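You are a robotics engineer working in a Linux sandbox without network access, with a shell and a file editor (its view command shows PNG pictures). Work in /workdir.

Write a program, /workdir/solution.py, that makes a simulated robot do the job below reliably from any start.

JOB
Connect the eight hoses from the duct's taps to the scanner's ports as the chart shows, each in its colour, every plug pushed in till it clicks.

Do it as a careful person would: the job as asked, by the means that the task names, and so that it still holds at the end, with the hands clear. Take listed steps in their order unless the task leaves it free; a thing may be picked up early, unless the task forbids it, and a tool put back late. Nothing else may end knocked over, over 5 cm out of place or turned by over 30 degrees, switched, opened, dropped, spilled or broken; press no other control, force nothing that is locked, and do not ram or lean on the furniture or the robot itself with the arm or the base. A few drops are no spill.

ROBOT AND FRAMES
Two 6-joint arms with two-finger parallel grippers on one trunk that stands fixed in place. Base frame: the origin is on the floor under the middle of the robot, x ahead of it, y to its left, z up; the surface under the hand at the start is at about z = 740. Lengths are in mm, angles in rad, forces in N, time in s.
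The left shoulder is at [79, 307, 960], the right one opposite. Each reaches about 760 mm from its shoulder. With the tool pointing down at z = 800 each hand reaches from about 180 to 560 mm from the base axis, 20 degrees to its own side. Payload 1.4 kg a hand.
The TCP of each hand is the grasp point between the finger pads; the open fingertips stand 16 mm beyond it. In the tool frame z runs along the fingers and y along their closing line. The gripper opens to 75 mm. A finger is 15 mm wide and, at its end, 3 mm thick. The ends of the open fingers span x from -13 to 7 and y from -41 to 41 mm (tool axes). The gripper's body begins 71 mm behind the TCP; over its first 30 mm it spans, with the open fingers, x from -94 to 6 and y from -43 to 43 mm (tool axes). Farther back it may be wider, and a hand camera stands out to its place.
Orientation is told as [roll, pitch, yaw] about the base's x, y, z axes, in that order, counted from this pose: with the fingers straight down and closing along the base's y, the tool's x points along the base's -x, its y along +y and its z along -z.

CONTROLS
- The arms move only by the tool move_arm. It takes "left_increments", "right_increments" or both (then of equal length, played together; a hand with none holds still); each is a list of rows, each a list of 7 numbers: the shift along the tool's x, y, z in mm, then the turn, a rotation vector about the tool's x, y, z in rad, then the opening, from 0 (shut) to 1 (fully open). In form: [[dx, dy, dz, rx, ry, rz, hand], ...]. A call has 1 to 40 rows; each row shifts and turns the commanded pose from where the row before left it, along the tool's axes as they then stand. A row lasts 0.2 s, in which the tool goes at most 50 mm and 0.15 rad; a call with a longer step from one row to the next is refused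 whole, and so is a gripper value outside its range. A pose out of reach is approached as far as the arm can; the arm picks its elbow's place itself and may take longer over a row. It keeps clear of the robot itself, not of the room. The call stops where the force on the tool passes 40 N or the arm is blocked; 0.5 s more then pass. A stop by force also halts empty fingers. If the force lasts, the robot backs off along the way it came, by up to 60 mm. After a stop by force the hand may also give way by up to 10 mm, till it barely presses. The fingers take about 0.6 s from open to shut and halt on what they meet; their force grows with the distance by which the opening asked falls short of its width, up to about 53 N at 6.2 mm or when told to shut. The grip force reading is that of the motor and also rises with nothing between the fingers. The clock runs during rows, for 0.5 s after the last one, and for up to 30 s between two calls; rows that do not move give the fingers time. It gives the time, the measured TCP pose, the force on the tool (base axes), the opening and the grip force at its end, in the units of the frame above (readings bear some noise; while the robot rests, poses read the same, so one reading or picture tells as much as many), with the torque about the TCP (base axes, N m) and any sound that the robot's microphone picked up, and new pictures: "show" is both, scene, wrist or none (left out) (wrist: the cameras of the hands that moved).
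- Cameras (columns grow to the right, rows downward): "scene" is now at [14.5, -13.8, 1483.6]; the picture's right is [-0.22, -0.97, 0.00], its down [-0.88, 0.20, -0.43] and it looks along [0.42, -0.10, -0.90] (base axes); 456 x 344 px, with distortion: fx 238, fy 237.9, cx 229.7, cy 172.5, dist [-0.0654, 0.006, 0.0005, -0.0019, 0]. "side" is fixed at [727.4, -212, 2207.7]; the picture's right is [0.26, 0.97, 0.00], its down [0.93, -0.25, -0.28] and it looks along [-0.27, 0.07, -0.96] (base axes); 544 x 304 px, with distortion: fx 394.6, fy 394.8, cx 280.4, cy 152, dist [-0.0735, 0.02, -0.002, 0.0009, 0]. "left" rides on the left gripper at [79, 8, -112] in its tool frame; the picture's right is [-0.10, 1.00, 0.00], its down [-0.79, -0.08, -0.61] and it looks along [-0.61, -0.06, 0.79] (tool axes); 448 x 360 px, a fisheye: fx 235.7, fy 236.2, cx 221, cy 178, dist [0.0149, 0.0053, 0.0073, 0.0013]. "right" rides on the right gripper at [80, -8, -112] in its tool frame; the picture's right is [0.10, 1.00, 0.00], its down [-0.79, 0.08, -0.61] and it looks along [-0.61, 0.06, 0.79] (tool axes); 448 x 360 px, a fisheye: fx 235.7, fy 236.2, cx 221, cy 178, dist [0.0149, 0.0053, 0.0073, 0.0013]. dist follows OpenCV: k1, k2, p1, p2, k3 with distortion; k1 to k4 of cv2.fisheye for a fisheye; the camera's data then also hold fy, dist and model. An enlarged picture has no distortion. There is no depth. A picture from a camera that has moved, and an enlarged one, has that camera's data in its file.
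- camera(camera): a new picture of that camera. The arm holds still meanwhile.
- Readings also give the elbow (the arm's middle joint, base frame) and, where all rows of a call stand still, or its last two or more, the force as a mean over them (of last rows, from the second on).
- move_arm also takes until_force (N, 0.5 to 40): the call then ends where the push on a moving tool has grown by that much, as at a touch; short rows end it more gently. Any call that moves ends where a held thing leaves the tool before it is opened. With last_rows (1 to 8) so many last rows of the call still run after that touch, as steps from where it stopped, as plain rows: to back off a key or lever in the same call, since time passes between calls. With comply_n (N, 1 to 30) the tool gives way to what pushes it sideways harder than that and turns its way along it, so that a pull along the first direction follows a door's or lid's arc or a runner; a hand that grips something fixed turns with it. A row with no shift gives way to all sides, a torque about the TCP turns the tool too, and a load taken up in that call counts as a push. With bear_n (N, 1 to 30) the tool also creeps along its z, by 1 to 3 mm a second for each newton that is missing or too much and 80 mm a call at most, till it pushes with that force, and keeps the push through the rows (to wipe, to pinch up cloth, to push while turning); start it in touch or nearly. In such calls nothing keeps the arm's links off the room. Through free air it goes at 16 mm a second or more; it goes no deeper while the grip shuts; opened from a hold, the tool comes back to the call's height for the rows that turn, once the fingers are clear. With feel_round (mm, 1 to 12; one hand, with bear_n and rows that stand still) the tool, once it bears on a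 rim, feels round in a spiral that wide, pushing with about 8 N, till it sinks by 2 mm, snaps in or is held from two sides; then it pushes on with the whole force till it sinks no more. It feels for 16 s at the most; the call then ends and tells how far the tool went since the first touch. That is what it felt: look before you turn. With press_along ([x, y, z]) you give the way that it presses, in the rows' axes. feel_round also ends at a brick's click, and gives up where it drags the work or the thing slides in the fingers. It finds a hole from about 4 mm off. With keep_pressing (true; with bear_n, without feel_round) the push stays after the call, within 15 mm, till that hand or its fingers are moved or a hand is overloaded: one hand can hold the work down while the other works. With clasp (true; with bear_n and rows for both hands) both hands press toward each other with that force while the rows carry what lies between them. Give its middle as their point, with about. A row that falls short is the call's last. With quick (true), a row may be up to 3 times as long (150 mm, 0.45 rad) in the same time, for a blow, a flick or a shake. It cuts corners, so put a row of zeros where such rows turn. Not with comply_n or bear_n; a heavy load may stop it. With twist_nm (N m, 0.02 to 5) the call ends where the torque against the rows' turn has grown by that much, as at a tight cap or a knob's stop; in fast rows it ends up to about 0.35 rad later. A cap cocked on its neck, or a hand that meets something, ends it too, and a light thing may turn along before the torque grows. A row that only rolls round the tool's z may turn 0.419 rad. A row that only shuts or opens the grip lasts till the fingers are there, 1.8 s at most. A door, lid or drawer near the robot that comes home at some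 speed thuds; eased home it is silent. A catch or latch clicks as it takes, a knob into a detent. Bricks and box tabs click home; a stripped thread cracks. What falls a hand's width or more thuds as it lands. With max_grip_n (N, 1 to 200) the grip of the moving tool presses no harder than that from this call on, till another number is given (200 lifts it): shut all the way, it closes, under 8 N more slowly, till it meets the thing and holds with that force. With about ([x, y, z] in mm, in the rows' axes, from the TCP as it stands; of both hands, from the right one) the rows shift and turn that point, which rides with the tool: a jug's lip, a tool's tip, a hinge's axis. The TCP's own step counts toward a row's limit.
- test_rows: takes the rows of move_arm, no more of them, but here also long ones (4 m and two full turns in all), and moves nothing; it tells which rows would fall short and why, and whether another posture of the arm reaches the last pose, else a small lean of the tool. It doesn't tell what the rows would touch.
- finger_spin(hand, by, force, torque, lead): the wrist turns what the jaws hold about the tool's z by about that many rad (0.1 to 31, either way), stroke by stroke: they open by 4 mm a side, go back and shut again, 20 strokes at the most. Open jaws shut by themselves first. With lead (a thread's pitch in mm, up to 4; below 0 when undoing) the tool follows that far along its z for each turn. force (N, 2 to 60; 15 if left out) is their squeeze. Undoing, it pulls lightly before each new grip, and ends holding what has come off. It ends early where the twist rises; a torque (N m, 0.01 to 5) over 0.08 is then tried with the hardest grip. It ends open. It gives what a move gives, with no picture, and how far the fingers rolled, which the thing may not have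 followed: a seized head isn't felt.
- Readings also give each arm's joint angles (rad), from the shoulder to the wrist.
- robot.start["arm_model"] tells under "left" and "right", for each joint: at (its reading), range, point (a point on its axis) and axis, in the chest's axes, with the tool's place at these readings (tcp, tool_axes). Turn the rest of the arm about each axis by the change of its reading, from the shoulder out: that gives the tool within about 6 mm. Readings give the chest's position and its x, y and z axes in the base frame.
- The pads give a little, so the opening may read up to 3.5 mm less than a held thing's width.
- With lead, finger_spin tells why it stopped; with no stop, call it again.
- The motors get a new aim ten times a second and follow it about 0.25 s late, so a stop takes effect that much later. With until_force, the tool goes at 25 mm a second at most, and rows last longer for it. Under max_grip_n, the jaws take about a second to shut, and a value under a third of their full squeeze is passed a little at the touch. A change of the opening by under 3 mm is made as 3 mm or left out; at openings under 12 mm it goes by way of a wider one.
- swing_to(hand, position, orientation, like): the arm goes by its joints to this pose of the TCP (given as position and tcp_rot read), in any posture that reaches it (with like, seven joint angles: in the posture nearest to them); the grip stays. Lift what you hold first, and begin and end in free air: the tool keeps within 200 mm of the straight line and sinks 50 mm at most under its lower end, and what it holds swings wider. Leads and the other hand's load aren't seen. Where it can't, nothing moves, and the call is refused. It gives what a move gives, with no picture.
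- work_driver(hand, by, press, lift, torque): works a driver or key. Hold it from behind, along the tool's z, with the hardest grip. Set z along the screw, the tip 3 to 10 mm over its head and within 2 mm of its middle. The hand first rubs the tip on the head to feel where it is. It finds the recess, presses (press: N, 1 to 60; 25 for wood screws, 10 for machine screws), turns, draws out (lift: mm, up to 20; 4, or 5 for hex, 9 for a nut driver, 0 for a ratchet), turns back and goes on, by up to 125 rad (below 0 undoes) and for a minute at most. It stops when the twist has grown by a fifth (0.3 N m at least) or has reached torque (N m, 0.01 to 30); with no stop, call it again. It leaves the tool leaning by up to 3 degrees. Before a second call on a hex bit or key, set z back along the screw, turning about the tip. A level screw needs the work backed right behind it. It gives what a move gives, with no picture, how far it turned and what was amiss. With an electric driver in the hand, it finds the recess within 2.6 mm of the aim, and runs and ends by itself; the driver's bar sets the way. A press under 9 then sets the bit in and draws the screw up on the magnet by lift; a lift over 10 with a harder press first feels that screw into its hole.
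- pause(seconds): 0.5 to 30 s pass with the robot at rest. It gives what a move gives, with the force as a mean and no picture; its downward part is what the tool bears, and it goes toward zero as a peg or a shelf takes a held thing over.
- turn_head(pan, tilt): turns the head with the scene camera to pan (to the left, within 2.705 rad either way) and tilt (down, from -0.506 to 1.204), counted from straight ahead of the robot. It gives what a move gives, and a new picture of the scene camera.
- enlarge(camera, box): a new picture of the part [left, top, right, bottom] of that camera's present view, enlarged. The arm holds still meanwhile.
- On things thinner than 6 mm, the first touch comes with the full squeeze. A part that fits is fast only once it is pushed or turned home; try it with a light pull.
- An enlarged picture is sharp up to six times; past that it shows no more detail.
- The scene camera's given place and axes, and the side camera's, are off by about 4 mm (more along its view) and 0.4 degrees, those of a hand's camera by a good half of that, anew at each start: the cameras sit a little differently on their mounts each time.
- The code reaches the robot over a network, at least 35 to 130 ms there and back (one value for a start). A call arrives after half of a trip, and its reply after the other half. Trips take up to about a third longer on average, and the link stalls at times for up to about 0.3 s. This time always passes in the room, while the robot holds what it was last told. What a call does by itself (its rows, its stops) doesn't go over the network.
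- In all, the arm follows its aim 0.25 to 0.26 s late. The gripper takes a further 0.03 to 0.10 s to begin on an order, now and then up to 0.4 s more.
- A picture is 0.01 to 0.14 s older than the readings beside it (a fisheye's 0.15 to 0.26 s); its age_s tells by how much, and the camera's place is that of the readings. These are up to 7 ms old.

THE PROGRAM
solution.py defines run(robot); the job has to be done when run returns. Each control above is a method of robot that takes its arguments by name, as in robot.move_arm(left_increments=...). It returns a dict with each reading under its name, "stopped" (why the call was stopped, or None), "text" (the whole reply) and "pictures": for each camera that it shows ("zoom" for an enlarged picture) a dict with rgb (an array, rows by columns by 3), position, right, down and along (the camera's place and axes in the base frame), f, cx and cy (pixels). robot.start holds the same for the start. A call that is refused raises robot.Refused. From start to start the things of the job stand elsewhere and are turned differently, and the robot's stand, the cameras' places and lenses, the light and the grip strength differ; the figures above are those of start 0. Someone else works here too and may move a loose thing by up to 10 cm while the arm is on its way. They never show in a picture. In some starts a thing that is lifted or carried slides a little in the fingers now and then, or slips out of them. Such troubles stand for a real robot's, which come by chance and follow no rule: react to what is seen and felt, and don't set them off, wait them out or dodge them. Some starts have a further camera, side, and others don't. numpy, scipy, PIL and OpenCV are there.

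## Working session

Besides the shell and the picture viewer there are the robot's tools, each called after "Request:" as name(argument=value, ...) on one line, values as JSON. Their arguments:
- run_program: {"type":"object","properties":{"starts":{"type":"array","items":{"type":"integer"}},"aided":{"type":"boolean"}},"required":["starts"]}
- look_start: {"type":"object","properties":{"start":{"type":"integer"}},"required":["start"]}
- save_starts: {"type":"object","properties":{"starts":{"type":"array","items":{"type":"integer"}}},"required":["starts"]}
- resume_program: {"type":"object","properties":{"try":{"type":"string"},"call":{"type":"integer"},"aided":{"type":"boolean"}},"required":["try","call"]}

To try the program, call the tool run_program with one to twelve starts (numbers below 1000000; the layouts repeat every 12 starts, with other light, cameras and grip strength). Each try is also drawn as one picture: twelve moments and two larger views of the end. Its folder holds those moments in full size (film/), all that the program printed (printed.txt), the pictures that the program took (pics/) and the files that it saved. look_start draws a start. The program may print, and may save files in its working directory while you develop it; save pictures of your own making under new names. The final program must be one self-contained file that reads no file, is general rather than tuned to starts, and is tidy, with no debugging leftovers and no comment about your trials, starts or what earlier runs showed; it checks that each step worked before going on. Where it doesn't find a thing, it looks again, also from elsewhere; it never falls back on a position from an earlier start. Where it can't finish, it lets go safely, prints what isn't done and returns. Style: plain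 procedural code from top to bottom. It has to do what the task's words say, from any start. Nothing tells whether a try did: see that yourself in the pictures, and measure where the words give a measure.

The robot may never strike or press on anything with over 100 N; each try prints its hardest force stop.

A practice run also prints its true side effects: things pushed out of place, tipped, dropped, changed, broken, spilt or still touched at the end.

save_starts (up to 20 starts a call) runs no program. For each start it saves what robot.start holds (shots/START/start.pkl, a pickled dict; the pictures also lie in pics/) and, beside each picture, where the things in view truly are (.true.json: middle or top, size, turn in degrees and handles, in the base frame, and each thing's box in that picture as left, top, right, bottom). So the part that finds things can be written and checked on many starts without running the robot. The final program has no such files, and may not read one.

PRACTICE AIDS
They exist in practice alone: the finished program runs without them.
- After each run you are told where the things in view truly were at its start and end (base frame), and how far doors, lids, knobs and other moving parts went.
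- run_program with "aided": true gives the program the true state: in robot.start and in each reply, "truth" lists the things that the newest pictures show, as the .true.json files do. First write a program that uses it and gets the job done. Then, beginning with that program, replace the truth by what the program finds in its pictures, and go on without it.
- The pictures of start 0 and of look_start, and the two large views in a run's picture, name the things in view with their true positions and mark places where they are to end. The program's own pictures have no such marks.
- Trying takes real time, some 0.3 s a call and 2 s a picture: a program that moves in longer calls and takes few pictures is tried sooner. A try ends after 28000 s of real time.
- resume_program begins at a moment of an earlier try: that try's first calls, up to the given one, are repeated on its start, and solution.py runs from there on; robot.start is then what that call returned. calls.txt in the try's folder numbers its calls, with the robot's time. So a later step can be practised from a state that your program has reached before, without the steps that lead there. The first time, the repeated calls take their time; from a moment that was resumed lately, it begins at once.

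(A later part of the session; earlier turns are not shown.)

```bash
cd /workdir; cat src/dev.py; cat dev/sum.py; python3 dev/sum.py runs/059_start*
```

```text
import pickle, time, base64, zlib
np.set_printoptions(precision=2, suppress=True, linewidth=200)
_OUT = open("out.txt", "w"); _LOG = []; _N = [0]
def log(*a):
    print('%4d %6.1f' % (_N[0], LINK["readings"]["t"]), *[round(float(x), 3) if isinstance(x, (float, np.floating)) else x for x in a], file=_OUT, flush=True)
def dev_call(c, kw, r):
    _N[0] += 1
    extra = [l for l in r['text'].split('\n') if not l.startswith(('t:', 'left_', 'right_', 'chest', 'head', 'left joints', 'right joints', 'stops so far'))]
    if c not in ('enlarge', 'camera', 'turn_head') and extra: log('  !!', c, str(extra)[:260])
    if 'truth' in r: LINK['truth'] = r['truth']
def dev_move(h, goal):
    p, R = pose(h); e = p - goal[0]
    if VERBOSE > 1 or np.linalg.norm(e) > 9: log('  move', h[0], np.round(goal[0]), 'err', e.round(1), np.degrees(turn_vector(R @ goal[1].T)).round(1), 'sag', np.round(1000 * STATE['sag'][h]).astype(int), 'F', reading(h, 'force'))
def dev_keep(name, *data):
    pickle.dump(data, open('%s_%04d.pkl' % (name, _N[0]), 'wb'))
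def dev_image(name, im):
    cv2.imwrite('%04d_%s.jpg' % (_N[0], name), np.ascontiguousarray(np.clip(im, 0, 255).astype(np.uint8)[..., ::-1]))
def dev_checkpoint():
    open('state_%04d.bin' % _N[0], 'wb').write(zlib.compress(pickle.dumps(STATE))); log('checkpoint')
def dev_restore(robot):
    if RESUME is None: return False
    LINK.update(robot=robot, readings=robot.start); STATE.update(pickle.loads(zlib.decompress(base64.b64decode(RESUME[1])))); _N[0] = RESUME[0]
    for k, v in {'free spot': {h: (420, 60) for h in SIDE}, 'in seal': [], 'clicked': set()}.items(): STATE.setdefault(k, v)
    return True
def true_plugs():
    out = []
    for t in LINK.get('truth', []):
        if 'plug' in t['name']:
            a, b = np.radians(t['yaw'] + 90), np.radians(t['tilt']); d = np.array([np.cos(a) * np.sin(b), np.sin(a) * np.sin(b), -np.cos(b)])
            out.append((np.array(t['centre'], float) - 2.75 * d, d))
    return out
VERBOSE = False
RESUME = None
def dev_plug(kind, hand, pic, plug, misfit, quality):
    p, R = pose(hand); a = R.T @ plug[1][:, 0]; m = R.T @ (plug[0] - p); z = plug[1].T @ R[:, 1]
    txt = 'pin %.1f y %.1f dep %.1f th %.1f side %.1f roll %.0f mis %.2f q %.2f' % (m @ PIN_WAY, m[1], m @ SIGHT, np.degrees(np.arctan2(a[0], a[2])), np.degrees(a[1]), (np.degrees(np.arctan2(z[2], z[1])) + 30) % 60 - 30, misfit, quality)
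    log(kind, hand[0], plug[0].round(0), txt, 'w', reading(hand, 'grip_width')); dev_image(kind, overlay(pic, [plug], text='%d %s' % (_N[0], kind)))
def dev_choices(hand, pic, choices):
    best = {}
    for c in sorted(choices, key=lambda c: c[0]): best.setdefault(id(c[1]), c)
    log('choices', ' '.join('(%.0f %.0f b%.0f s%d o%d: %.1f)' % (*c[1][0][:2], np.degrees(np.arctan2(c[1][1][1, 0], c[1][1][0, 0])) % 360, c[2], c[3], c[0]) for c in best.values())); dev_image('table', overlay(pic, [c[1] for c in best.values()])[::-1, ::-1])
def dev_pinch(view, middle, heading, tilt, cost):
    im = overlay(view); u = project(view, [middle + 16 * level(heading + 90), middle - 16 * level(heading + 90), middle, middle + 25 * level(heading)]).astype(int)
    cv2.line(im, tuple(u[0]), tuple(u[1]), (0, 160, 0), 2); cv2.line(im, tuple(u[2]), tuple(u[3]), (0, 0, 0), 1)
    log('hose at', middle.round(), heading, tilt, cost); dev_image('table', im[::-1, ::-1])
def overlay(pic, plugs=(), hole=None, name=None, text=''):
    im = np.clip(pic['rgb'], 0, 255).astype(np.uint8); im = np.ascontiguousarray((255 * (im / 255.) ** 0.7).astype(np.uint8))
    for pl in plugs:
        for part in (BODY, COLLAR, PIN, CONE):
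            u = project(pic, placed(pl, part)).astype(np.float32)
            cv2.polylines(im, [np.clip(cv2.convexHull(u) * 16, -1e6, 1e6).astype(np.int32)], True, (0, 255, 0), 1, cv2.LINE_8, 4)
    if hole is not None:
        for n in PLATES[plate_of(name)][0]:
            u = project(pic, placed(hole, prism([(0, 4.1)], 16)[:, [1, 2, 0]] + HOLES[n] - HOLES[name]))
            if abs(u).max() < 2000: cv2.polylines(im, [(u * 16).astype(np.int32)], True, (255, 255, 0), 1, cv2.LINE_8, 4)
    cv2.putText(im, text, (4, im.shape[0] - 6), 0, 0.6, (255, 0, 255), 2)
    return im
def dev_hole(kind, hand, name, pic, hole, score):
    (a, l, h), _ = landing(hand, hole); e = hole_frame(name); v = unit((hole[0] - pic['position']) * (1, 1, 0)); d = plug_tip(hand) - hole[0]
    pin = hole[1].T @ held_plug(hand)[1][:, 0]; m = STATE['held'][hand]
    log(kind, hand[0], name, 's %.2f' % score, 'ahead %.1f left %.1f h %.1f' % (a, l, h), 'view %.1f %.1f' % (d @ v, d @ np.cross(UP, v)), 'lean %.1f' % np.degrees(np.arccos(-pin[2])),
        *(('off', (hole[0] - e[0]).round(1), np.degrees(turn_vector(hole[1] @ e[1].T)).round(1)) if kind == 'find' else ('held', placed(m, TIP).round(1))))
    if VERBOSE: dev_keep(kind, {**pic, 'rgb': np.clip(pic['rgb'], 0, 255).astype(np.uint8)}, held_plug(hand), hole, name, hand)
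    dev_image(kind, overlay(pic, [held_plug(hand)], hole, name, '%d %s %s' % (_N[0], kind, name)))
def dev_try(hand, name, hole):
    (a, l, h), _ = landing(hand, hole); v = unit((hole[0] - hand_camera(hand)['position']) * (1, 1, 0)); b = np.degrees(joints(hand)[0])
    STATE['try'] = 'ahead %.1f left %.1f h %.1f skew %.0f cam %.0f' % (a, l, h, np.degrees(np.arctan2(v[1], v[0])) - b, (hand_camera(hand)['position'] - hole[0])[2]); log('TRY', hand[0], name, STATE['try'])
def dev_end():
    turn_head(0, 0.95); dev_image("end", overlay(close_up("scene", placed(STATE["frame"]["scanner"], np.r_[SCANNER, DUCT]), 20)))
def dev_rest():
    for row in 2 * STATE["chart"]:
        if row not in STATE["done"]: connect(*row)
    put_away(); dev_end(); print(len(STATE["done"]), "done", sorted(STATE["clicked"]))
import sys,re,glob
for d in sys.argv[1:]:
    L=open(d+'/out.txt').read().split('\n'); print('##',d); cur=''
    for l in L:
        t=l[12:]; n=l[:4].strip()
        if t.startswith('======'):
            if cur: print(cur)
            cur=n+' '+''.join(re.findall(r"'(\w)'",t))+':'
        elif t.startswith('choices'): cur+=' S'
        elif t.startswith('pinched'): cur+=' P(%s)'%t.split()[1]
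        elif t.startswith('lying'): cur+='l'
        elif t.startswith('  hangs at'): m=re.search(r'\((-?\d+),',t); cur+=' H'+('' if not m or m.group(1)=='87' else m.group(1))
        elif t.startswith('hanging'): cur+='h'
        elif t.startswith('standing'): cur+='~'
        elif t.startswith('faults'): cur+=' f'+'/'.join(re.findall(r'\d\.\d+',t))
        elif t.startswith('ENTER'): w=t.split(); cur+=' %s%s'%(w[2],'+' if w[-1]=='True' else '-')
        elif t.startswith('SEAL'): w=t.split(); cur+=' %s:%s/%.1f'%(w[2],w[3],float(w[4])) if (w[3]!='14' or float(w[4])<5.5) else ''
        elif t.startswith('SEAT'): w=t.split(); cur+=' %s@%s'%(w[2],w[3])
        elif t.startswith('LOST'): cur+=' LOST(%s)'%n
        elif t.startswith('TROUBLE'): cur+=' !%s[%s]'%(n,t[8:])
        elif t.startswith('NOTE'): cur+=' <%s>'%t[5:]
        elif '!!' in t and ('stopped' in t or 'thud' in t):
            cur+=' (%s %s)'%(n,' '.join(k for k in ('thud','blocked','left the tool','force','body') if k in t))
    print(cur)
## runs/059_start60
13 D2: Slllh Hhhhh f0.44/0.45 D+ 2+ D@28 2@28
94 C5: Slllh Hhhhh f0.77/0.41 C+ 5+ C@28 5@34
175 B1: Slllh Hhhh f0.44/0.31 B+ 1+ B@28 1@28
254 A3: S P(3.6) Slllh Hhhh f0.81/0.26 A+ 3+ A@28 3@34
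356 E7: Slllh Hhhh f0.59/0.44 E+ 7+ E@28 7@28
429 F4: Slllh Hhhh f0.27/0.69 F+ 4+ F@28 4@28
504 G8: S P(3.4) S P(3.4) Sllllh Hhhh f0.65/0.55 G- G+ 8+ G@28 8@28
641 H6: S P(2.7) Slllh Hhhh f0.45/0.57 H+ 6+ H@28 6@28
## runs/059_start61
13 D2: Slllh Hhhh f0.63/0.26 D+ 2+ (75 blocked) D@28 2@28
83 C5: S !95[the plug is not where it was seen]
96 C5: Sllll LOST(119) !119[the fingers did not close on the plug]
121 C5: S P(3.7) Sllllh Hhhh f0.96/0.09 C+ 5+ C@28 5@28
223 B1: S P(2.9) Slllh Hhhh f0.61/0.08 B+ 1+ B@28 1@28
324 A3: S P(0.0) P(3.3) S P(3.5) Slllh Hhhh f0.73/0.51 A+ 3+ A@28 3@28
452 E7: Slllh Hhhh f0.46/0.59 E+ 7+ E@28 7@28
532 F4: Slllh Hhhh f0.24/0.48 F+ 4+ F@28 4@28
607 G8: Slllh Hhhhh f0.37/0.91 G+ 8+ G@28 8@28
696 H6: S P(2.2) S P(3.3) S P(2.9) Slllh Hhhh f0.62/0.59 H+ 6+ H@28 6@28
## runs/059_start62
13 D2: Slllh Hhhhh f0.51/0.14 D+ 2+ D@28 <tilted 19 55.0 [ 1.6  2.1 -2.7]> 2@34s
93 C5: Slllh Hhhh f0.59/0.23 C+ 5+ 5:14/5.4 5:20/7.2 C@28 <tilted 19 54.9 [ 0.   2.4 -1.3]> (186 force) 5@34s
189 B1: S P(3.8) Slllh Hhhhh f0.64/0.47 B+ 1+ 1:14/3.9 1:20/4.3 1- 1+ 1:14/1.9 1+ 1:14/3.9 1:20/5.0 !347[the pin does not go into hole 1]
359 B1:h Hhhh f0.25/0.58 B+ 1- 1- 1- 1- 1- 1- 1- !538[the pin does not find hole 1]
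547 B1:h Hhhhhhhhh H-6hhhhhh H-15hh Hhhhh f0.26/0.71 B+ 1- 1- 1- 1- 1- 1- 1- !788[the pin does not find hole 1]
802 B1: S P(3.6) Slll (844 thud left the tool) !844[an arm was held up] LOST(844)
846 B1: Slllh Hhhhh f0.63/0.45 B+ !908[the hand is held back]
917 B1:h Hhhh f0.16/0.55 B+ 1+ B@28 <tilted 24 55.0 [ 0.3 -1.1 -1.9]>~~~~~ !993[the fingers do not get round the plug in its hole]~~~~~ <tilted 23 55.1 [-0.8  2.9 -2.1]> 1@38s
1018 A3: S S P(3.2) S Sllllll !1079[the fingers do not get down to the plug]
1080 A3: S Sllllll !1115[the fingers do not get down to the plug]
1116 A3: S Slllh Hhh H-6hhh LOST(1160)h H-6hhh LOST(1172)h H-15hhhhh f0.87/1.12h Hhhh f0.86/0.58 A- A+ 3+ A@28 <tilted 20 55.0 [ 0.1  1.  -2.8]> 3@28s
1272 E7: Sllllh Hhhh f0.45/0.52 E+ 7+ E@34 <tilted 20 54.9 [-0.4  2.9  5.8]> 7@28s
1371 F4: Slllh Hhhh f0.11/0.58 F+ 4- 4+ F@28 <tilted 21 55.3 [-0.9  3.   5.9]> (1476 force) 4@40s
1479 G8: Slllh Hhhh f0.32/0.85 G+ 8+ G@28 <tilted 22 54.9 [0.7 3.  6. ]> 8@28s
1560 H6: S P(3.6) Sllllh Hhhhh f0.4/0.72 H- H- H- H- H+ 6+ H@28 <tilted 24 55.0 [-2.5  3.8  7.1]> 6@28s
## runs/059_start63
13 D2: Slllh Hhhh f0.6/0.62 D+ 2+ D@28 2@28
91 C5: Slllh Hhhhh f0.67/0.66 C+ 5+ C@28 5@28
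168 B1: Sllllh Hhhhh f0.54/0.52 B+ 1+ B@28 1@28
254 A3: S P(3.9) Slllh Hhhh f0.58/0.1 A+ 3+ A@28 (347 force) 3@28
350 E7: Slllh Hhhh H-6h H-15hhhh <poor grip 0.98>h H-15hhh f0.83/0.41 E+ 7+ E@28 7@28
461 F4: Slllh Hhhhh f0.61/0.57 F+ 4+ F@28 (536 force) 4@28
539 G8: Slllh Hhhhh f0.38/0.43 G+ 8+ G@28 8@28
617 H6: S P(2.7) Slllh Hhhhh f0.43/0.43 H- H+ 6+ H@28 6@28
## runs/059_start64
13 D2: Slll (28 left the tool) !28[an arm was held up] LOST(28)
30 D2: Slllh Hhhh f0.43/0.34 D+ 2+ D@28 2@28
103 C5: Slllh Hhhhh f0.48/0.39 C+ 5+ C@28 5@28
183 B1: Slllh Hhhh f0.46/0.44 B+ 1+ B@28 1@28
260 A3: S P(2.3) Slllh Hhhh f0.56/0.5 A+ 3+ A@28 3@28
362 E7: Slllh Hhhhh f0.52/0.48 E+ 7+ E@28 7@28
453 F4: Slll (472 thud left the tool) !472[an arm was held up] LOST(472)
474 F4: Slllh Hhhhh f0.36/0.49 F+ 4+ F@28 4@28
553 G8: Slllh Hhhhh f0.47/0.56 G+ 8+ G@28 (650 force) 8@34
653 H6: S P(2.3) Slllh Hhhhh f0.38/0.55 H+ 6- 6+ H@28 6@28
## runs/059_start65
15 D2: Slllh Hhhh f0.73/0.16 D+ 2+ D@28 2@28
90 C5: Sllllh Hhhh f0.79/0.15 C+ 5+ 5:14/4.7 5:20/8.2 C@28 (177 force) 5@34
180 B1: Slllh Hhhh LOST(212)h Hhhhhhhhh H-6hhh f0.69/0.45 B+ !281[the hand is held back]
290 B1:h Hhhhh H-6hhhh H-15hhh <poor grip 1.22>h H-15hhhh f0.64/0.46 B+ !380[the hand is held back]
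389 B1:h Hhhh H-6hhh f0.62/0.4 B+ !441[the hand is held back]
455 B1: S P(3.1) Slllh Hhhhh f0.7/0.44 B+ 1+ B@28 1@28
556 A3: S Slllh Hhhhhhh H-6hhhhhh <poor grip 1.50>h H-6hhhhh <poor grip 1.62>h H-15hhh f0.46/0.62 A+ 3+ A@28 <tilted 25 58.0 [-1.6 -0.1  1.5]> 3@34s
709 E7: Slllh Hhhhh f0.48/0.46 E+ !776[the hand is held back]
785 E7:h Hhhhhhh <poor grip 1.01>h Hhhhh f0.55/0.79 E+ 7+ E@28 7@28
865 F4: Sllllh Hhhhh f0.43/0.58 F+ 4+ F@28 (944 force) 4@28
947 G8: S P(3.8) Slllh Hhhh H-6hhh H-15hhhhh f0.8/0.63 G+ 8+ G@28 8@28
1075 H6: S P(2.9) Slllh Hhhh f0.38/0.48 H- H+ 6+ H@28 6@28
## runs/059_start66
13 D2: Slllh Hhhh f0.5/0.27 D+ 2+ D@28 2@28
88 C5: Slllh Hhhhh f0.47/0.36 C+ 5+ C@28 5@28
167 B1: Slllh Hhhh f0.73/0.38 B+ 1+ B@28 1@28
241 A3: S P(3.7) Slllh Hhhh f0.51/0.43 A+ 3+ A@28 3@28
336 E7: Slllh Hhhhh f0.33/0.52 E+ 7+ E@28 7@28
415 F4: Slllh Hhhhh f0.46/0.47 F+ 4+ F@28 4@28
493 G8: Slllh Hhhhhh H-6hhh H-15hhhhhhh <poor grip 1.09>h H-15hhh LOST(575)h Hhhhhh <poor grip 1.10>h Hhhh <poor grip 1.02>h H72hhhhhhhh H24hh <no handover> Slllh Hhhhhhhh H-6hh H-15hhhhhhhh Hhhh <poor grip 0.99>h Hhhh <poor grip 1.20>h H72hhhhhhhh H24hhh <no handover> Slllh Hhh H-6hhhhhhh H-15hhhhhhhh Hhh H72hhh H24h <no handover> Slllh Hhh H-6hhh <poor grip 0.99>h H-6hhh <poor grip 1.44>h H-15hhh f0.84/0.99 G+ 8+ G@28 8@28
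1020 H6: S P(2.0) Slllh Hhhh f0.51/0.36 H+ 6+ H@28 6@28
## runs/059_start67
13 D2: Slllh Hhhh f0.54/0.23 D+ 2+ D@28 2@34
85 C5: Slllh Hhhhh f0.6/0.74 C+ 5+ 5:14/5.2 5:20/8.1 C@28 <tilted 24 54.4 [ 0.1 -0.  -1.9]> 5@28s
172 B1: Slllh Hhhhh f0.5/0.74 B+ 1+ B@28 1@28
252 A3: Slllh Hhhh H-6hhh <poor grip 1.44>h H-6hhh <poor grip 1.26>h H-15hhhh f0.56/0.61 A+ 3+ (359 force) A@28 <tilted 25 53.8 [ 1.4 -0.9 -1.4]> 3@34s
373 E7: Slllh Hhhh f0.41/0.63 E+ 7+ E@28 7@28
447 F4: Slllh Hhhh f0.05/0.77 F+ 4+ F@28 (521 force) 4@28
524 G8: Slllllh Hhhhh <poor grip 1.41>h Hhhhh <poor grip 1.01>h H-6hhh f0.4/0.55 G+ 8+ G@28 8@28
639 H6: S P(2.9) Slllh Hhhhh f0.35/0.5 H+ 6+ H@28 6@28
## runs/059_start68
13 D2: Slllh Hhhh f0.49/0.5 D+ 2+ D@28 <tilted 22 55.4 [-0.8 -2.2  4.9]> 2@34s
93 C5: Slllh Hhhh f0.87/0.22 C+ 5+ C@28 <tilted 21 56.7 [-2.1 -0.5  3.8]> 5@34s
176 B1: Slllh Hhhh f0.67/0.33 B+ 1+ B@28 <tilted 19 55.9 [-0.6 -2.1  4.1]> 1@34s
263 A3: Slllh Hhhh f0.51/0.43 A+ 3+ A@28 <tilted 19 56.2 [-1.2  0.1  4.8]> (349 force) 3@40s
352 E7: Slllh Hhhhh f0.26/0.6 E+ 7+ E@34 <tilted 20 56.0 [ 0.7 -0.5 -0.2]> 7@34s
448 F4: Slllh Hhhh f0.39/0.55 F+ 4+ F@28 <tilted 21 56.2 [ 0.3 -0.9 -1. ]> (538 force) 4@34s
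541 G8: S P(4.1) Slllh Hhhhh f0.06/0.63 G+ 8- 8+ G@28 <tilted 19 56.6 [ 1.   0.3 -0.3]> 8@28s
676 H6: S P(3.9) Slllh Hhhh f0.57/0.4 H+ 6+ H@28 <tilted 21 56.0 [ 1.1  0.6 -1.1]> 6@28s
## runs/059_start69
13 D2: Slllh Hhhh f0.45/0.24 D+ 2+ D@28 2@28
84 C5: Slllh Hhhhh f0.48/0.43 C+ 5+ C@28 5@28
166 B1: S P(4.3) S !200[the plug is not where it was seen]
201 B1: S P(3.1) Slllh Hhhh f0.5/0.31 B+ 1+ B@28 1@28
295 A3: S P(3.8) Slllh Hhhh f0.67/0.39 A+ 3+ A@28 3@28
396 E7: Sllllh Hhhhh f0.47/0.57 E- E+ 7+ E@28 7@28
494 F4: S P(3.5) Sllllh Hhhhh f0.41/0.59 F+ 4+ F@28 4@34
603 G8: S P(3.2) S !636[the plug is not where it was seen]
637 G8: S P(3.8) Sllllh Hhhh f0.24/0.66 G+ 8- 8+ G@28 8@28
769 H6: S P(2.2) Slllh Hhhhhh f0.23/0.65 H- H- H+ 6- 6+ H@28 6@28
## runs/059_start70
13 D2: Slllh Hhhh f0.77/0.22 D+ 2+ D@28 2@28
86 C5: Sllllh Hhhh f0.55/0.13 C+ 5+ C@28 5@28
166 B1: Sllllh Hhhhh f0.59/0.53 B+ 1+ B@28 1@28
248 A3: S !260[the hose is not where it was seen]
261 A3: S P(3.0) Slllh Hhhhh f0.92/0.51 A- A+ 3+ A@28 3@28
379 E7: Slllh Hhhhh f0.37/0.6 E+ 7- 7+ E@28 7@28
491 F4: Sllllh Hhhhhh f0.27/0.65 F+ 4+ F@28 4@28
576 G8: Slll (595 left the tool) !595[an arm was held up] LOST(595)
597 G8: Slllh Hhhh H-6h H-15hhhh f0.79/0.62 G+ 8- 8+ G@28 8@28
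714 H6: S P(3.0) Slllh Hhhhh f0.42/0.64 H+ 6+ H@28 6@28
## runs/059_start71
13 D2: Slllh Hhhhh f0.5/0.56 D+ 2+ (80 blocked) D@28 (85 force) 2@28
88 C5: Slllh Hhhhh f0.53/0.54 C+ 5+ C@28 5@28
163 B1: S P(3.2) Slllh Hhhh f0.51/0.32 B+ 1+ B@28 1@28
266 A3: Slllh Hhhhh f0.68/0.56 A+ 3+ A@28 3@28
344 E7: Slllh Hhhhh f0.49/0.58 E+ 7+ E@28 7@28
432 F4: Slll <shallow grip> Slll (475 left the tool) !475[an arm was held up] LOST(475)
477 F4: Slllh Hhhhh f0.46/0.63 F+ 4+ F@28 4@28
559 G8: Slllh Hhhhh f0.47/0.66 G+ 8+ G@28 8@28
635 H6: S P(0.0) P(25.4) S P(3.5) Slllh Hhhhhh f0.95/0.77 H+ 6- 6+ H@28 6@28
```

```bash
cd /workdir; awk '$1>=225 && $1<=440' runs/059_start62/out.txt | cut -c1-210 | grep -v slide | head -150
```

```text
 225  334.2 lying l [357. 226. 740.] pin 7.3 y -4.4 dep 31.6 th 55.3 side -0.0 roll 6 mis 0.00 q 0.89 w 33.4
 228  337.6 lying l [359. 227. 740.] pin 6.5 y -2.0 dep 13.2 th 55.0 side 0.1 roll 5 mis 0.00 q 0.88 w 33.4
 231  341.3 held l [356. 227. 850.] pin 6.5 y -0.3 dep 13.1 th 55.4 side 0.0 roll 6 mis 0.05 q 0.90 w 14.8
 236  362.5 hanging r [ 347.    0. 1054.] pin -20.2 y -2.4 dep 150.6 th 36.4 side -15.1 roll -11 mis 0.08 q 0.00 w 74.4
 236  362.5   hangs at [ 2.  0. 29.] (87, 90, 0, 345)
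 238  365.0 hanging r [ 350.   21. 1060.] pin 1.0 y -2.8 dep 89.4 th 56.5 side -16.3 roll -3 mis 0.03 q 0.85 w 74.4
 240  368.2 hanging r [ 349.   25. 1068.] pin 1.3 y -0.7 dep 37.2 th 53.0 side 0.8 roll -5 mis 0.07 q 0.87 w 42.4
 242  371.0 hanging r [ 349.   28. 1067.] pin 5.9 y -1.0 dep 13.8 th 54.3 side 0.4 roll -8 mis 0.02 q 0.86 w 42.4
 245  375.6 hanging r [ 351.   25. 1068.] pin 9.0 y -0.5 dep 6.1 th 57.5 side -0.0 roll -7 mis 0.02 q 0.87 w 42.4
 247  377.8 held r [ 351.   24. 1069.] pin 7.8 y -1.2 dep 5.5 th 57.8 side -0.1 roll -8 mis 0.04 q 0.87 w 14.6
 249  384.2 held l [ 431.   93. 1053.] pin 6.1 y 0.1 dep 13.8 th 55.6 side 0.0 roll 6 mis 0.06 q 0.89 w 14.8
 250  384.2 held r [ 369.  -95. 1046.] pin 7.8 y -0.7 dep 5.5 th 57.3 side -0.5 roll -7 mis 0.08 q 0.88 w 14.6
 250  384.2 faults [np.float64(0.64), np.float64(0.47)]
 250  384.2 checkpoint
 253  391.4 held l [460.  41. 914.] pin 5.9 y -0.1 dep 13.9 th 55.5 side -0.1 roll 7 mis 0.07 q 0.89 w 14.8
 254  391.4 find l B s 0.96 ahead -8.3 left 2.1 h 55.2 view -0.4 3.0 lean 3.1 off [ -1.8  -0.6 -14.7] [0.9 3.4 1.3]
 256  395.8   track left 0.891
 256  395.8 watch l B s 0.88 ahead -3.2 left 0.1 h 17.0 view 0.7 0.5 lean 0.4 held [18.   0.1 28.9]
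 258  397.2   track left 0.882
 258  397.2 watch l B s 0.83 ahead 0.4 left -0.7 h 9.7 view 2.9 -0.0 lean 0.8 held [18.1  0.2 28.9]
 259  398.4   nudge 4 3.8 got [ 2.7  0.8  4.4 -5.1 -0.5 -0.4]
 260  398.4   track left 0.896
 260  398.4 watch l B s 0.83 ahead 0.3 left 0.0 h 8.6 view 2.4 0.6 lean 1.0 held [17.9  0.1 29.1]
 260  398.4 TRY l B ahead 0.3 left 0.0 h 8.6 skew -12 cam 42
 265  403.2   track left 0.829
 265  403.2 watch l B s 0.78 ahead 1.3 left -0.4 h -2.7 view 0.6 -0.3 lean 1.1 held [17.7  0.6 29.5]
 265  403.2 ENTER left B 0 2.601 True
 266  403.2 held r [299.  62. 878.] pin 7.7 y -0.3 dep 5.4 th 57.2 side 0.1 roll -8 mis 0.06 q 0.87 w 14.6
 267  403.2 find r 1 s 0.98 ahead -13.2 left -13.6 h 52.2 view -0.1 -13.4 lean 3.8 off [-5.  16.9 19.5] [ 3.6 -2.4 -0.4]
 269  408.2   track right 0.795
 269  408.2 watch r 1 s 0.96 ahead -3.8 left -4.0 h 21.4 view 3.4 -4.0 lean 0.2 held [24.7 -0.9 22.9]
 271  409.8   track right 0.787
 271  409.8 watch r 1 s 0.95 ahead -1.1 left -1.3 h 11.5 view 3.2 -1.2 lean 1.2 held [24.6 -0.8 23.3]
 273  411.2   track right 0.834
 273  411.2 watch r 1 s 0.94 ahead -2.1 left -0.7 h 9.2 view 1.4 -0.6 lean 1.0 held [24.5 -0.7 23.2]
 273  411.2 TRY r 1 ahead -2.1 left -0.7 h 9.2 skew -0 cam 21
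 280  417.5   track right 0.782
 280  417.5 watch r 1 s 0.92 ahead -1.0 left -0.6 h -2.6 view -2.1 -0.6 lean 1.5 held [23.9 -0.4 24.3]
 280  417.5 ENTER right 1 0 3.079 True
 280  417.5   press 14
 282  420.1   track left 0.785
 282  420.1 watch l B s 0.73 ahead 3.2 left -0.7 h -7.7 view 1.1 -0.6 lean 1.7 held [17.7  0.2 29.4]
 282  420.1 SEAL left B 14 7.564
 282  420.1   press 8
 284  422.8   track right 0.747
 284  422.8 watch r 1 s 0.92 ahead -0.5 left -0.7 h -3.4 view -1.9 -0.7 lean 2.3 held [24.  -0.7 23.8]
 284  422.8 SEAL right 1 14 3.856
 284  422.8   press 8
 286  425.4   track right 0.755
 286  425.4 watch r 1 s 0.91 ahead 0.2 left -0.8 h -4.0 view -1.5 -0.7 lean 2.8 held [23.8 -0.7 24.3]
 286  425.4 SEAL right 1 20 4.335
 287  427.6   move r [275.  60. 879.] err [ -3.7  -6.1 -11.3] [-2.1  1.2  0.3] sag [2 4 0 2 8 3] F [-0.1, 0.3, 0.9]
 288  427.6 held r [275.  59. 861.] pin 7.8 y -0.4 dep 5.8 th 57.3 side -0.4 roll -8 mis 0.05 q 0.81 w 14.6
 289  427.6 find r 1 s 0.96 ahead -23.7 left 2.0 h 34.1 view -12.7 2.3 lean 4.0 off [-7.3 17.4 22.1] [ 3.8 -2.8 -0.4]
 291  431.6   track right 0.826
 291  431.6 watch r 1 s 0.96 ahead -10.2 left 1.2 h 18.4 view -3.5 1.6 lean 1.7 held [24.7 -0.6 22.6]
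 293  433.3   track right 0.85
 293  433.3 watch r 1 s 0.95 ahead -0.7 left -2.2 h 12.0 view 3.5 -2.3 lean 2.2 held [24.8 -0.8 23.1]
 295  434.8   track right 0.814
 295  434.8 watch r 1 s 0.94 ahead -2.0 left 0.9 h 7.9 view 1.1 0.9 lean 0.5 held [24.7 -0.7 23.1]
 296  436.0   nudge 4 -4.7 got [-0.3  0.1 -0.2  0.1  0.3  0.1]
 297  436.0   track right 0.809
 297  436.0 watch r 1 s 0.94 ahead -2.1 left 0.8 h 8.0 view 1.0 0.9 lean 0.2 held [24.8 -0.8 23. ]
 297  436.0 TRY r 1 ahead -2.1 left 0.8 h 8.0 skew 2 cam 21
 304  442.2   track right 0.828
 304  442.2 watch r 1 s 0.93 ahead 1.6 left -1.2 h 0.6 view 1.8 -1.2 lean 2.2 held [24.8 -0.8 22.9]
 304  442.2 ENTER right 1 0 -0.973 False
 306  444.5 held r [280.  67. 872.] pin 7.6 y -0.3 dep 5.4 th 57.4 side -1.2 roll -24 mis 0.05 q 0.82 w 14.6
 307  444.5 find r 1 s 0.97 ahead -17.3 left 3.4 h 45.7 view -4.2 3.8 lean 2.8 off [-6.3 17.7 21.2] [ 3.8 -2.5 -0.3]
 309  448.9   track right 0.828
 309  448.9 watch r 1 s 0.96 ahead -7.1 left 0.4 h 20.5 view 0.1 0.6 lean 0.9 held [24.5 -0.8 23. ]
 311  450.5   track right 0.778
 311  450.5 watch r 1 s 0.95 ahead -2.3 left -1.4 h 11.8 view 2.1 -1.3 lean 1.2 held [24.9 -0.9 22.8]
 313  452.0   track right 0.768
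 313  452.0 watch r 1 s 0.93 ahead -3.7 left 0.6 h 6.7 view -1.1 0.7 lean 0.5 held [24.9 -0.6 22.6]
 313  452.0 TRY r 1 ahead -3.7 left 0.6 h 6.7 skew -0 cam 19
 321  459.0   track right 0.708
 321  459.0 watch r 1 s 0.93 ahead -2.5 left -0.3 h -1.9 view -3.2 -0.3 lean 1.1 held [24.2 -0.5 22.9]
 321  459.0 ENTER right 1 0 2.477 True
 321  459.0   press 12
 323  461.6   track right 0.751
 323  461.6 watch r 1 s 0.92 ahead -0.7 left -0.5 h -1.7 view -1.4 -0.4 lean 1.7 held [23.5 -0.5 24.3]
 323  461.6 SEAL right 1 14 1.931
 325  463.9 held r [280.  60. 867.] pin 7.8 y -0.3 dep 5.7 th 57.6 side -0.4 roll -8 mis 0.05 q 0.83 w 14.6
 326  463.9 find r 1 s 0.97 ahead -22.2 left 0.9 h 40.5 view -9.8 1.4 lean 2.3 off [-5.4 16.6 21.7] [ 3.9 -2.7 -0.5]
 328  467.8   track right 0.833
 328  467.8 watch r 1 s 0.96 ahead -7.7 left -4.0 h 20.6 view -0.6 -3.8 lean 0.5 held [24.8 -0.7 22.5]
 330  469.4   track right 0.804
 330  469.4 watch r 1 s 0.95 ahead -1.0 left -2.8 h 13.2 view 3.7 -2.8 lean 1.4 held [24.7 -0.5 22.4]
 332  470.9   track right 0.811
 332  470.9 watch r 1 s 0.93 ahead -3.2 left 0.9 h 7.2 view -0.5 1.0 lean 0.5 held [24.7 -0.6 22.8]
 333  472.2   nudge 4 -4.8 got [ 1.   6.3  1.  -2.1 -2.7 -0.8]
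 334  472.2   track right 0.842
 334  472.2 watch r 1 s 0.93 ahead -3.9 left 0.9 h 4.7 view -2.1 1.0 lean 0.4 held [24.9 -1.  22.2]
 335  473.4   nudge 4 -5.0 got [  4.3   0.3  -1.4   3.7 -14.1  -0.3]
 336  473.4   track right 0.841
 336  473.4 watch r 1 s 0.93 ahead -3.6 left 0.1 h 4.4 view -1.9 0.1 lean 0.2 held [24.7 -0.7 22.6]
 336  473.4 TRY r 1 ahead -3.6 left 0.1 h 4.4 skew -1 cam 17
 343  479.7   track right 0.772
 343  479.7 watch r 1 s 0.93 ahead -2.1 left -0.5 h -2.1 view -2.9 -0.5 lean 1.4 held [24.2 -0.5 22.9]
 343  479.7 ENTER right 1 0 2.609 True
 343  479.7   press 10
 345  482.4   track right 0.753
 345  482.4 watch r 1 s 0.92 ahead -0.5 left -0.6 h -3.5 view -2.0 -0.6 lean 1.8 held [23.9 -0.7 23.2]
 345  482.4 SEAL right 1 14 3.894
 345  482.4   press 12
 347  485.0   track right 0.715
 347  485.0 watch r 1 s 0.91 ahead 0.2 left -0.7 h -4.7 view -1.7 -0.7 lean 2.0 held [23.9 -0.5 23.6]
 347  485.0 SEAL right 1 20 5.002
 347  485.0 TROUBLE the pin does not go into hole 1
 348  486.0   pull 6 1.289
 349  486.8   pull 10 2.25
 350  487.5   pull 14 63.203
 351  490.9   move r [ 276.   59. 1040.] err [-1.1 -0.9 -9. ] [-1.1  0.9  0.6] sag [ 0  2 -5 -1  1  4] F [-0.4, -0.7, 0.4]
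 352  491.7   swung right [ 2. -1.  2. -4. -2.  0.]
 353  492.4   swung left [-1. -1. -0.  1.  0.  1.]
 359  510.3   swung left [ 5. -0.  3. -9. -0. -1.]
 359  510.3 ====== ('B', '1', 'red')
 359  510.3 checkpoint
 362  520.7 hanging l [ 306.  -12. 1012.] pin 21.0 y -36.9 dep 163.3 th 62.1 side -29.2 roll 23 mis 0.06 q 0.00 w 74.4
 362  520.7   hangs at [-39. -12. -13.] (87, 90, 0, 345)
 364  523.3 hanging l [ 310.  -12. 1004.] pin 19.2 y 2.3 dep 68.3 th 71.1 side -27.0 roll 22 mis 0.03 q 0.91 w 74.4
 366  527.4 hanging l [ 308.  -11. 1014.] pin 0.0 y -5.3 dep 30.9 th 54.6 side -0.5 roll -29 mis 0.02 q 0.91 w 41.6
 368  530.1 hanging l [ 308.  -12. 1014.] pin 7.4 y 1.2 dep 10.9 th 53.6 side 0.4 roll -29 mis 0.04 q 0.79 w 41.6
 370  532.4 held l [ 307.  -12. 1015.] pin 7.1 y 0.0 dep 10.8 th 54.1 side -0.0 roll -30 mis 0.05 q 0.86 w 13.2
 372  538.8 held l [ 431.   96. 1044.] pin 7.3 y -0.0 dep 10.9 th 53.8 side 0.2 roll 30 mis 0.05 q 0.88 w 13.0
 373  538.8 held r [ 370.  -95. 1048.] pin 7.7 y -0.5 dep 5.7 th 58.8 side -0.7 roll -9 mis 0.06 q 0.89 w 14.6
 373  538.8 faults [np.float64(0.25), np.float64(0.58)]
 373  538.8 checkpoint
 376  547.0 held l [458.  39. 916.] pin 7.5 y 0.3 dep 11.0 th 53.9 side 0.1 roll -29 mis 0.06 q 0.87 w 12.8
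 377  547.0 find l B s 0.96 ahead -8.8 left -0.7 h 56.5 view -0.3 0.2 lean 3.4 off [ -2.4  -0.3 -14.6] [0.9 3.4 1.2]
 379  551.6   track left 0.874
 379  551.6 watch l B s 0.92 ahead -3.5 left -2.2 h 19.2 view 1.2 -1.7 lean 0.7 held [20.3  0.5 28.3]
 381  553.1   track left 0.856
 381  553.1 watch l B s 0.85 ahead -1.2 left -1.0 h 6.3 view 0.6 -0.8 lean 0.3 held [19.9  0.2 28.3]
 382  554.4   nudge 4 5.0 got [-0.1  2.2  1.1  0.   8.8 -1.6]
 383  554.4   track left 0.806
 383  554.4 watch l B s 0.84 ahead -1.3 left 0.3 h 4.8 view -0.1 0.3 lean 0.6 held [19.9  0.1 28.5]
 383  554.4 TRY l B ahead -1.3 left 0.3 h 4.8 skew -12 cam 47
 390  560.6   track left 0.817
 390  560.6 watch l B s 0.86 ahead 1.3 left -0.5 h -3.5 view 0.5 -0.5 lean 1.7 held [20.1  0.2 28.3]
 390  560.6 ENTER left B 0 3.296 True
 391  560.6 held r [289.  70. 886.] pin 7.3 y -0.5 dep 5.6 th 58.4 side -0.4 roll -10 mis 0.05 q 0.85 w 14.4
 392  560.6 find r 1 s 0.97 ahead -12.8 left -0.6 h 59.7 view 1.8 -0.2 lean 3.8 off [-4.3 17.2 20.2] [ 3.6 -2.7 -0.7]
 394  565.9   track right 0.816
 394  565.9 watch r 1 s 0.96 ahead -4.1 left -2.7 h 18.1 view 2.2 -2.5 lean 0.4 held [24.7 -0.7 22.2]
 396  567.6   track right 0.807
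 396  567.6 watch r 1 s 0.94 ahead -1.6 left -0.8 h 10.3 view 2.3 -0.7 lean 1.1 held [25.  -0.8 22.1]
 398  569.0   track right 0.819
 398  569.0 watch r 1 s 0.94 ahead -2.0 left 0.3 h 8.1 view 1.1 0.4 lean 0.7 held [24.7 -0.7 22.5]
```

```bash
cd /workdir; awk '$1>=398 && $1<=540' runs/059_start62/out.txt | cut -c1-170 | grep -E "slide|TRY|ENTER|find|held r" | head -130
```

```text
 398  569.0 TRY r 1 ahead -2.0 left 0.3 h 8.1 skew 0 cam 18
 399  570.7    slide 2.0 [-0.5  2.1 -0.2]
 400  571.6    slide 3.5 [-0.1  1.9 -0.4]
 401  572.3    slide 5.0 [ 0.2  2.  -0.4]
 402  573.1    slide 6.5 [ 2.2  2.1 -1. ]
 404  574.7 ENTER right 1 0 -0.55 False
 406  576.9 held r [281.  67. 873.] pin 7.3 y -0.9 dep 5.4 th 59.2 side 0.0 roll -12 mis 0.05 q 0.86 w 14.4
 407  576.9 find r 1 s 0.97 ahead -15.7 left 4.6 h 45.8 view -2.8 4.9 lean 2.3 off [-5.6 16.5 21.7] [ 3.9 -2.6 -0.5]
 413  584.7 TRY r 1 ahead -3.2 left 0.8 h 8.9 skew 2 cam 18
 414  586.4    slide 2.0 [-1.9  2.3  0.2]
 415  587.1    slide 3.5 [-1.3  2.5  0.1]
 416  587.9    slide 5.0 [ 0.2  2.8 -0.4]
 417  588.7    slide 6.5 [ 1.2  2.4 -0.3]
 418  589.4    slide 8.0 [ 2.   1.6 -0.4]
 419  590.2    slide 9.5 [ 2.9  1.4 -0.5]
 420  591.0    slide 11.0 [ 3.8  1.8 -0.9]
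 421  591.7    slide 12.5 [ 4.3  1.4 -0.6]
 423  593.3 ENTER right 1 0 -1.474 False
 425  595.5 held r [283.  71. 873.] pin 7.1 y -0.7 dep 5.0 th 59.2 side 0.1 roll -13 mis 0.05 q 0.86 w 14.4
 426  595.5 find r 1 s 0.97 ahead -11.3 left 6.0 h 45.7 view 1.6 6.2 lean 2.3 off [-4.9 15.7 21.5] [ 3.8 -2.6 -0.6]
 432  603.5 TRY r 1 ahead -2.7 left 1.1 h 7.3 skew 0 cam 14
 433  605.1    slide 2.0 [-3.6  2.3  0.1]
 434  605.9    slide 3.5 [-3.5  2.4 -0. ]
 435  606.6    slide 5.0 [-3.4  2.5 -0.1]
 436  607.4    slide 6.5 [-2.8  2.3 -0.3]
 437  608.2    slide 8.0 [-1.9  2.3 -0.5]
 438  608.9    slide 9.5 [-1.4  2.6 -0.3]
 439  609.7    slide 11.0 [-0.   2.5 -0.7]
 440  610.5    slide 12.5 [ 0.5  2.5 -0.8]
 441  611.2    slide 14.0 [ 1.6  2.2 -0.7]
 442  612.0    slide 15.5 [ 3.4  1.8 -1.1]
 444  613.6 ENTER right 1 1.2 -1.062 False
 446  615.8 held r [282.  70. 873.] pin 6.7 y -0.6 dep 5.1 th 60.8 side -0.8 roll -15 mis 0.05 q 0.89 w 14.2
 447  615.8 find r 1 s 0.97 ahead -12.2 left 4.2 h 45.3 view 0.4 4.4 lean 2.4 off [-6.7 16.7 22. ] [ 4.  -2.6 -0.4]
 461  628.7 TRY r 1 ahead -4.2 left -0.5 h 7.1 skew 3 cam 12
 462  630.4    slide 2.0 [-3.1 -3.6  4. ]
 463  631.1    slide 3.5 [-2.5 -3.   3.6]
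 464  631.9    slide 5.0 [-1.1 -3.4  2.7]
 465  632.7    slide 6.5 [-0.4 -3.6  1.7]
 466  633.4    slide 8.0 [ 0.2 -4.   1.5]
 467  634.2    slide 9.5 [ 1.4 -4.3  0.6]
 468  635.0    slide 11.0 [ 2.8 -5.  -0.3]
 469  635.8    slide 12.5 [ 3.6 -3.8 -0.7]
 471  637.3 ENTER right 1 -1.2 -0.853 False
 473  639.8 held r [286.  68. 874.] pin 6.9 y -0.9 dep 4.7 th 61.1 side 0.4 roll -18 mis 0.05 q 0.89 w 14.0
 474  639.8 find r 1 s 0.97 ahead -12.1 left -0.4 h 45.9 view 0.7 -0.1 lean 2.0 off [-6.1 16.7 21.9] [ 4.  -2.7 -0.5]
 480  647.7 TRY r 1 ahead -6.4 left 0.7 h 8.2 skew 3 cam 10
 481  649.4    slide 2.0 [-6.7  2.7 -0. ]
 482  650.1    slide 3.5 [-6.4  3.  -0.1]
 483  650.9    slide 5.0 [-5.9  2.7 -0.2]
 484  651.7    slide 6.5 [-5.3  2.8 -0.3]
 485  652.4    slide 8.0 [-4.7  2.8 -0.3]
 486  653.2    slide 9.5 [-2.6  2.9 -0.4]
 487  654.0    slide 11.0 [-1.   2.8 -0.7]
 488  654.7    slide 12.5 [ 0.4  2.8 -0.7]
 489  655.5    slide 14.0 [ 1.5  2.8 -0.9]
 490  656.2    slide 15.5 [ 3.6  2.9 -1.1]
 491  657.0    slide 17.0 [ 4.3  2.7 -1.1]
 492  657.8    slide 18.5 [ 5.9  2.8 -1.3]
 495  660.1 ENTER right 1 0 -1.244 False
 497  662.4 held r [282.  71. 875.] pin 6.9 y -0.8 dep 2.7 th 61.5 side 0.4 roll -24 mis 0.05 q 0.84 w 12.8
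 498  662.4 find r 1 s 0.97 ahead -11.3 left 4.3 h 46.7 view 1.8 4.5 lean 1.8 off [-6.8 16.9 21.9] [ 3.9 -2.7 -0.4]
 506  671.4 TRY r 1 ahead -4.0 left 1.6 h 6.5 skew 0 cam 8
 507  673.0    slide 2.0 [-4.3  1.7  0.5]
 508  673.8    slide 3.5 [-4.2  2.3  0.4]
 509  674.5    slide 5.0 [-3.   2.6  0.1]
 510  675.3    slide 6.5 [-1.9  2.5  0.1]
 511  676.1    slide 8.0 [ 0.1  2.6 -0.1]
 512  676.8    slide 9.5 [ 2.2  2.7 -0.2]
 513  677.6    slide 11.0 [ 3.4  2.5 -0.4]
 514  678.4    slide 12.5 [ 5.7  2.4 -0.3]
 516  679.9 ENTER right 1 2.2 -1.242 False
 518  682.2 held r [283.  71. 873.] pin 6.9 y -0.8 dep 2.6 th 61.6 side 0.0 roll 29 mis 0.04 q 0.84 w 12.8
 519  682.2 find r 1 s 0.97 ahead -9.8 left 3.6 h 44.9 view 2.7 3.9 lean 1.3 off [-7.  16.3 22.2] [ 3.9 -2.5 -0.5]
 525  689.4 TRY r 1 ahead -4.0 left -2.0 h 6.9 skew 1 cam 8
 526  691.2    slide 2.0 [-2.6 -2.3  2.8]
 527  692.0    slide 3.5 [-2.5 -2.5  2.3]
 528  692.7    slide 5.0 [-1.7 -2.3  2.1]
 529  693.5    slide 6.5 [ 0.3 -2.   1.3]
 530  694.3    slide 8.0 [ 1.2 -2.   0.9]
 531  695.0    slide 9.5 [ 1.6 -1.9  0.6]
 532  695.8    slide 11.0 [ 2.6 -2.3 -0. ]
 533  696.5    slide 12.5 [ 3.1 -2.3 -0.5]
 534  697.4    slide 14.0 [ 3.7 -2.2 -0.6]
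 535  698.2    slide 15.5 [ 4.6 -2.1 -0.8]
 537  699.7 ENTER right 1 -2.2 -1.12 False
 538  702.0 TROUBLE the pin does not find hole 1
```

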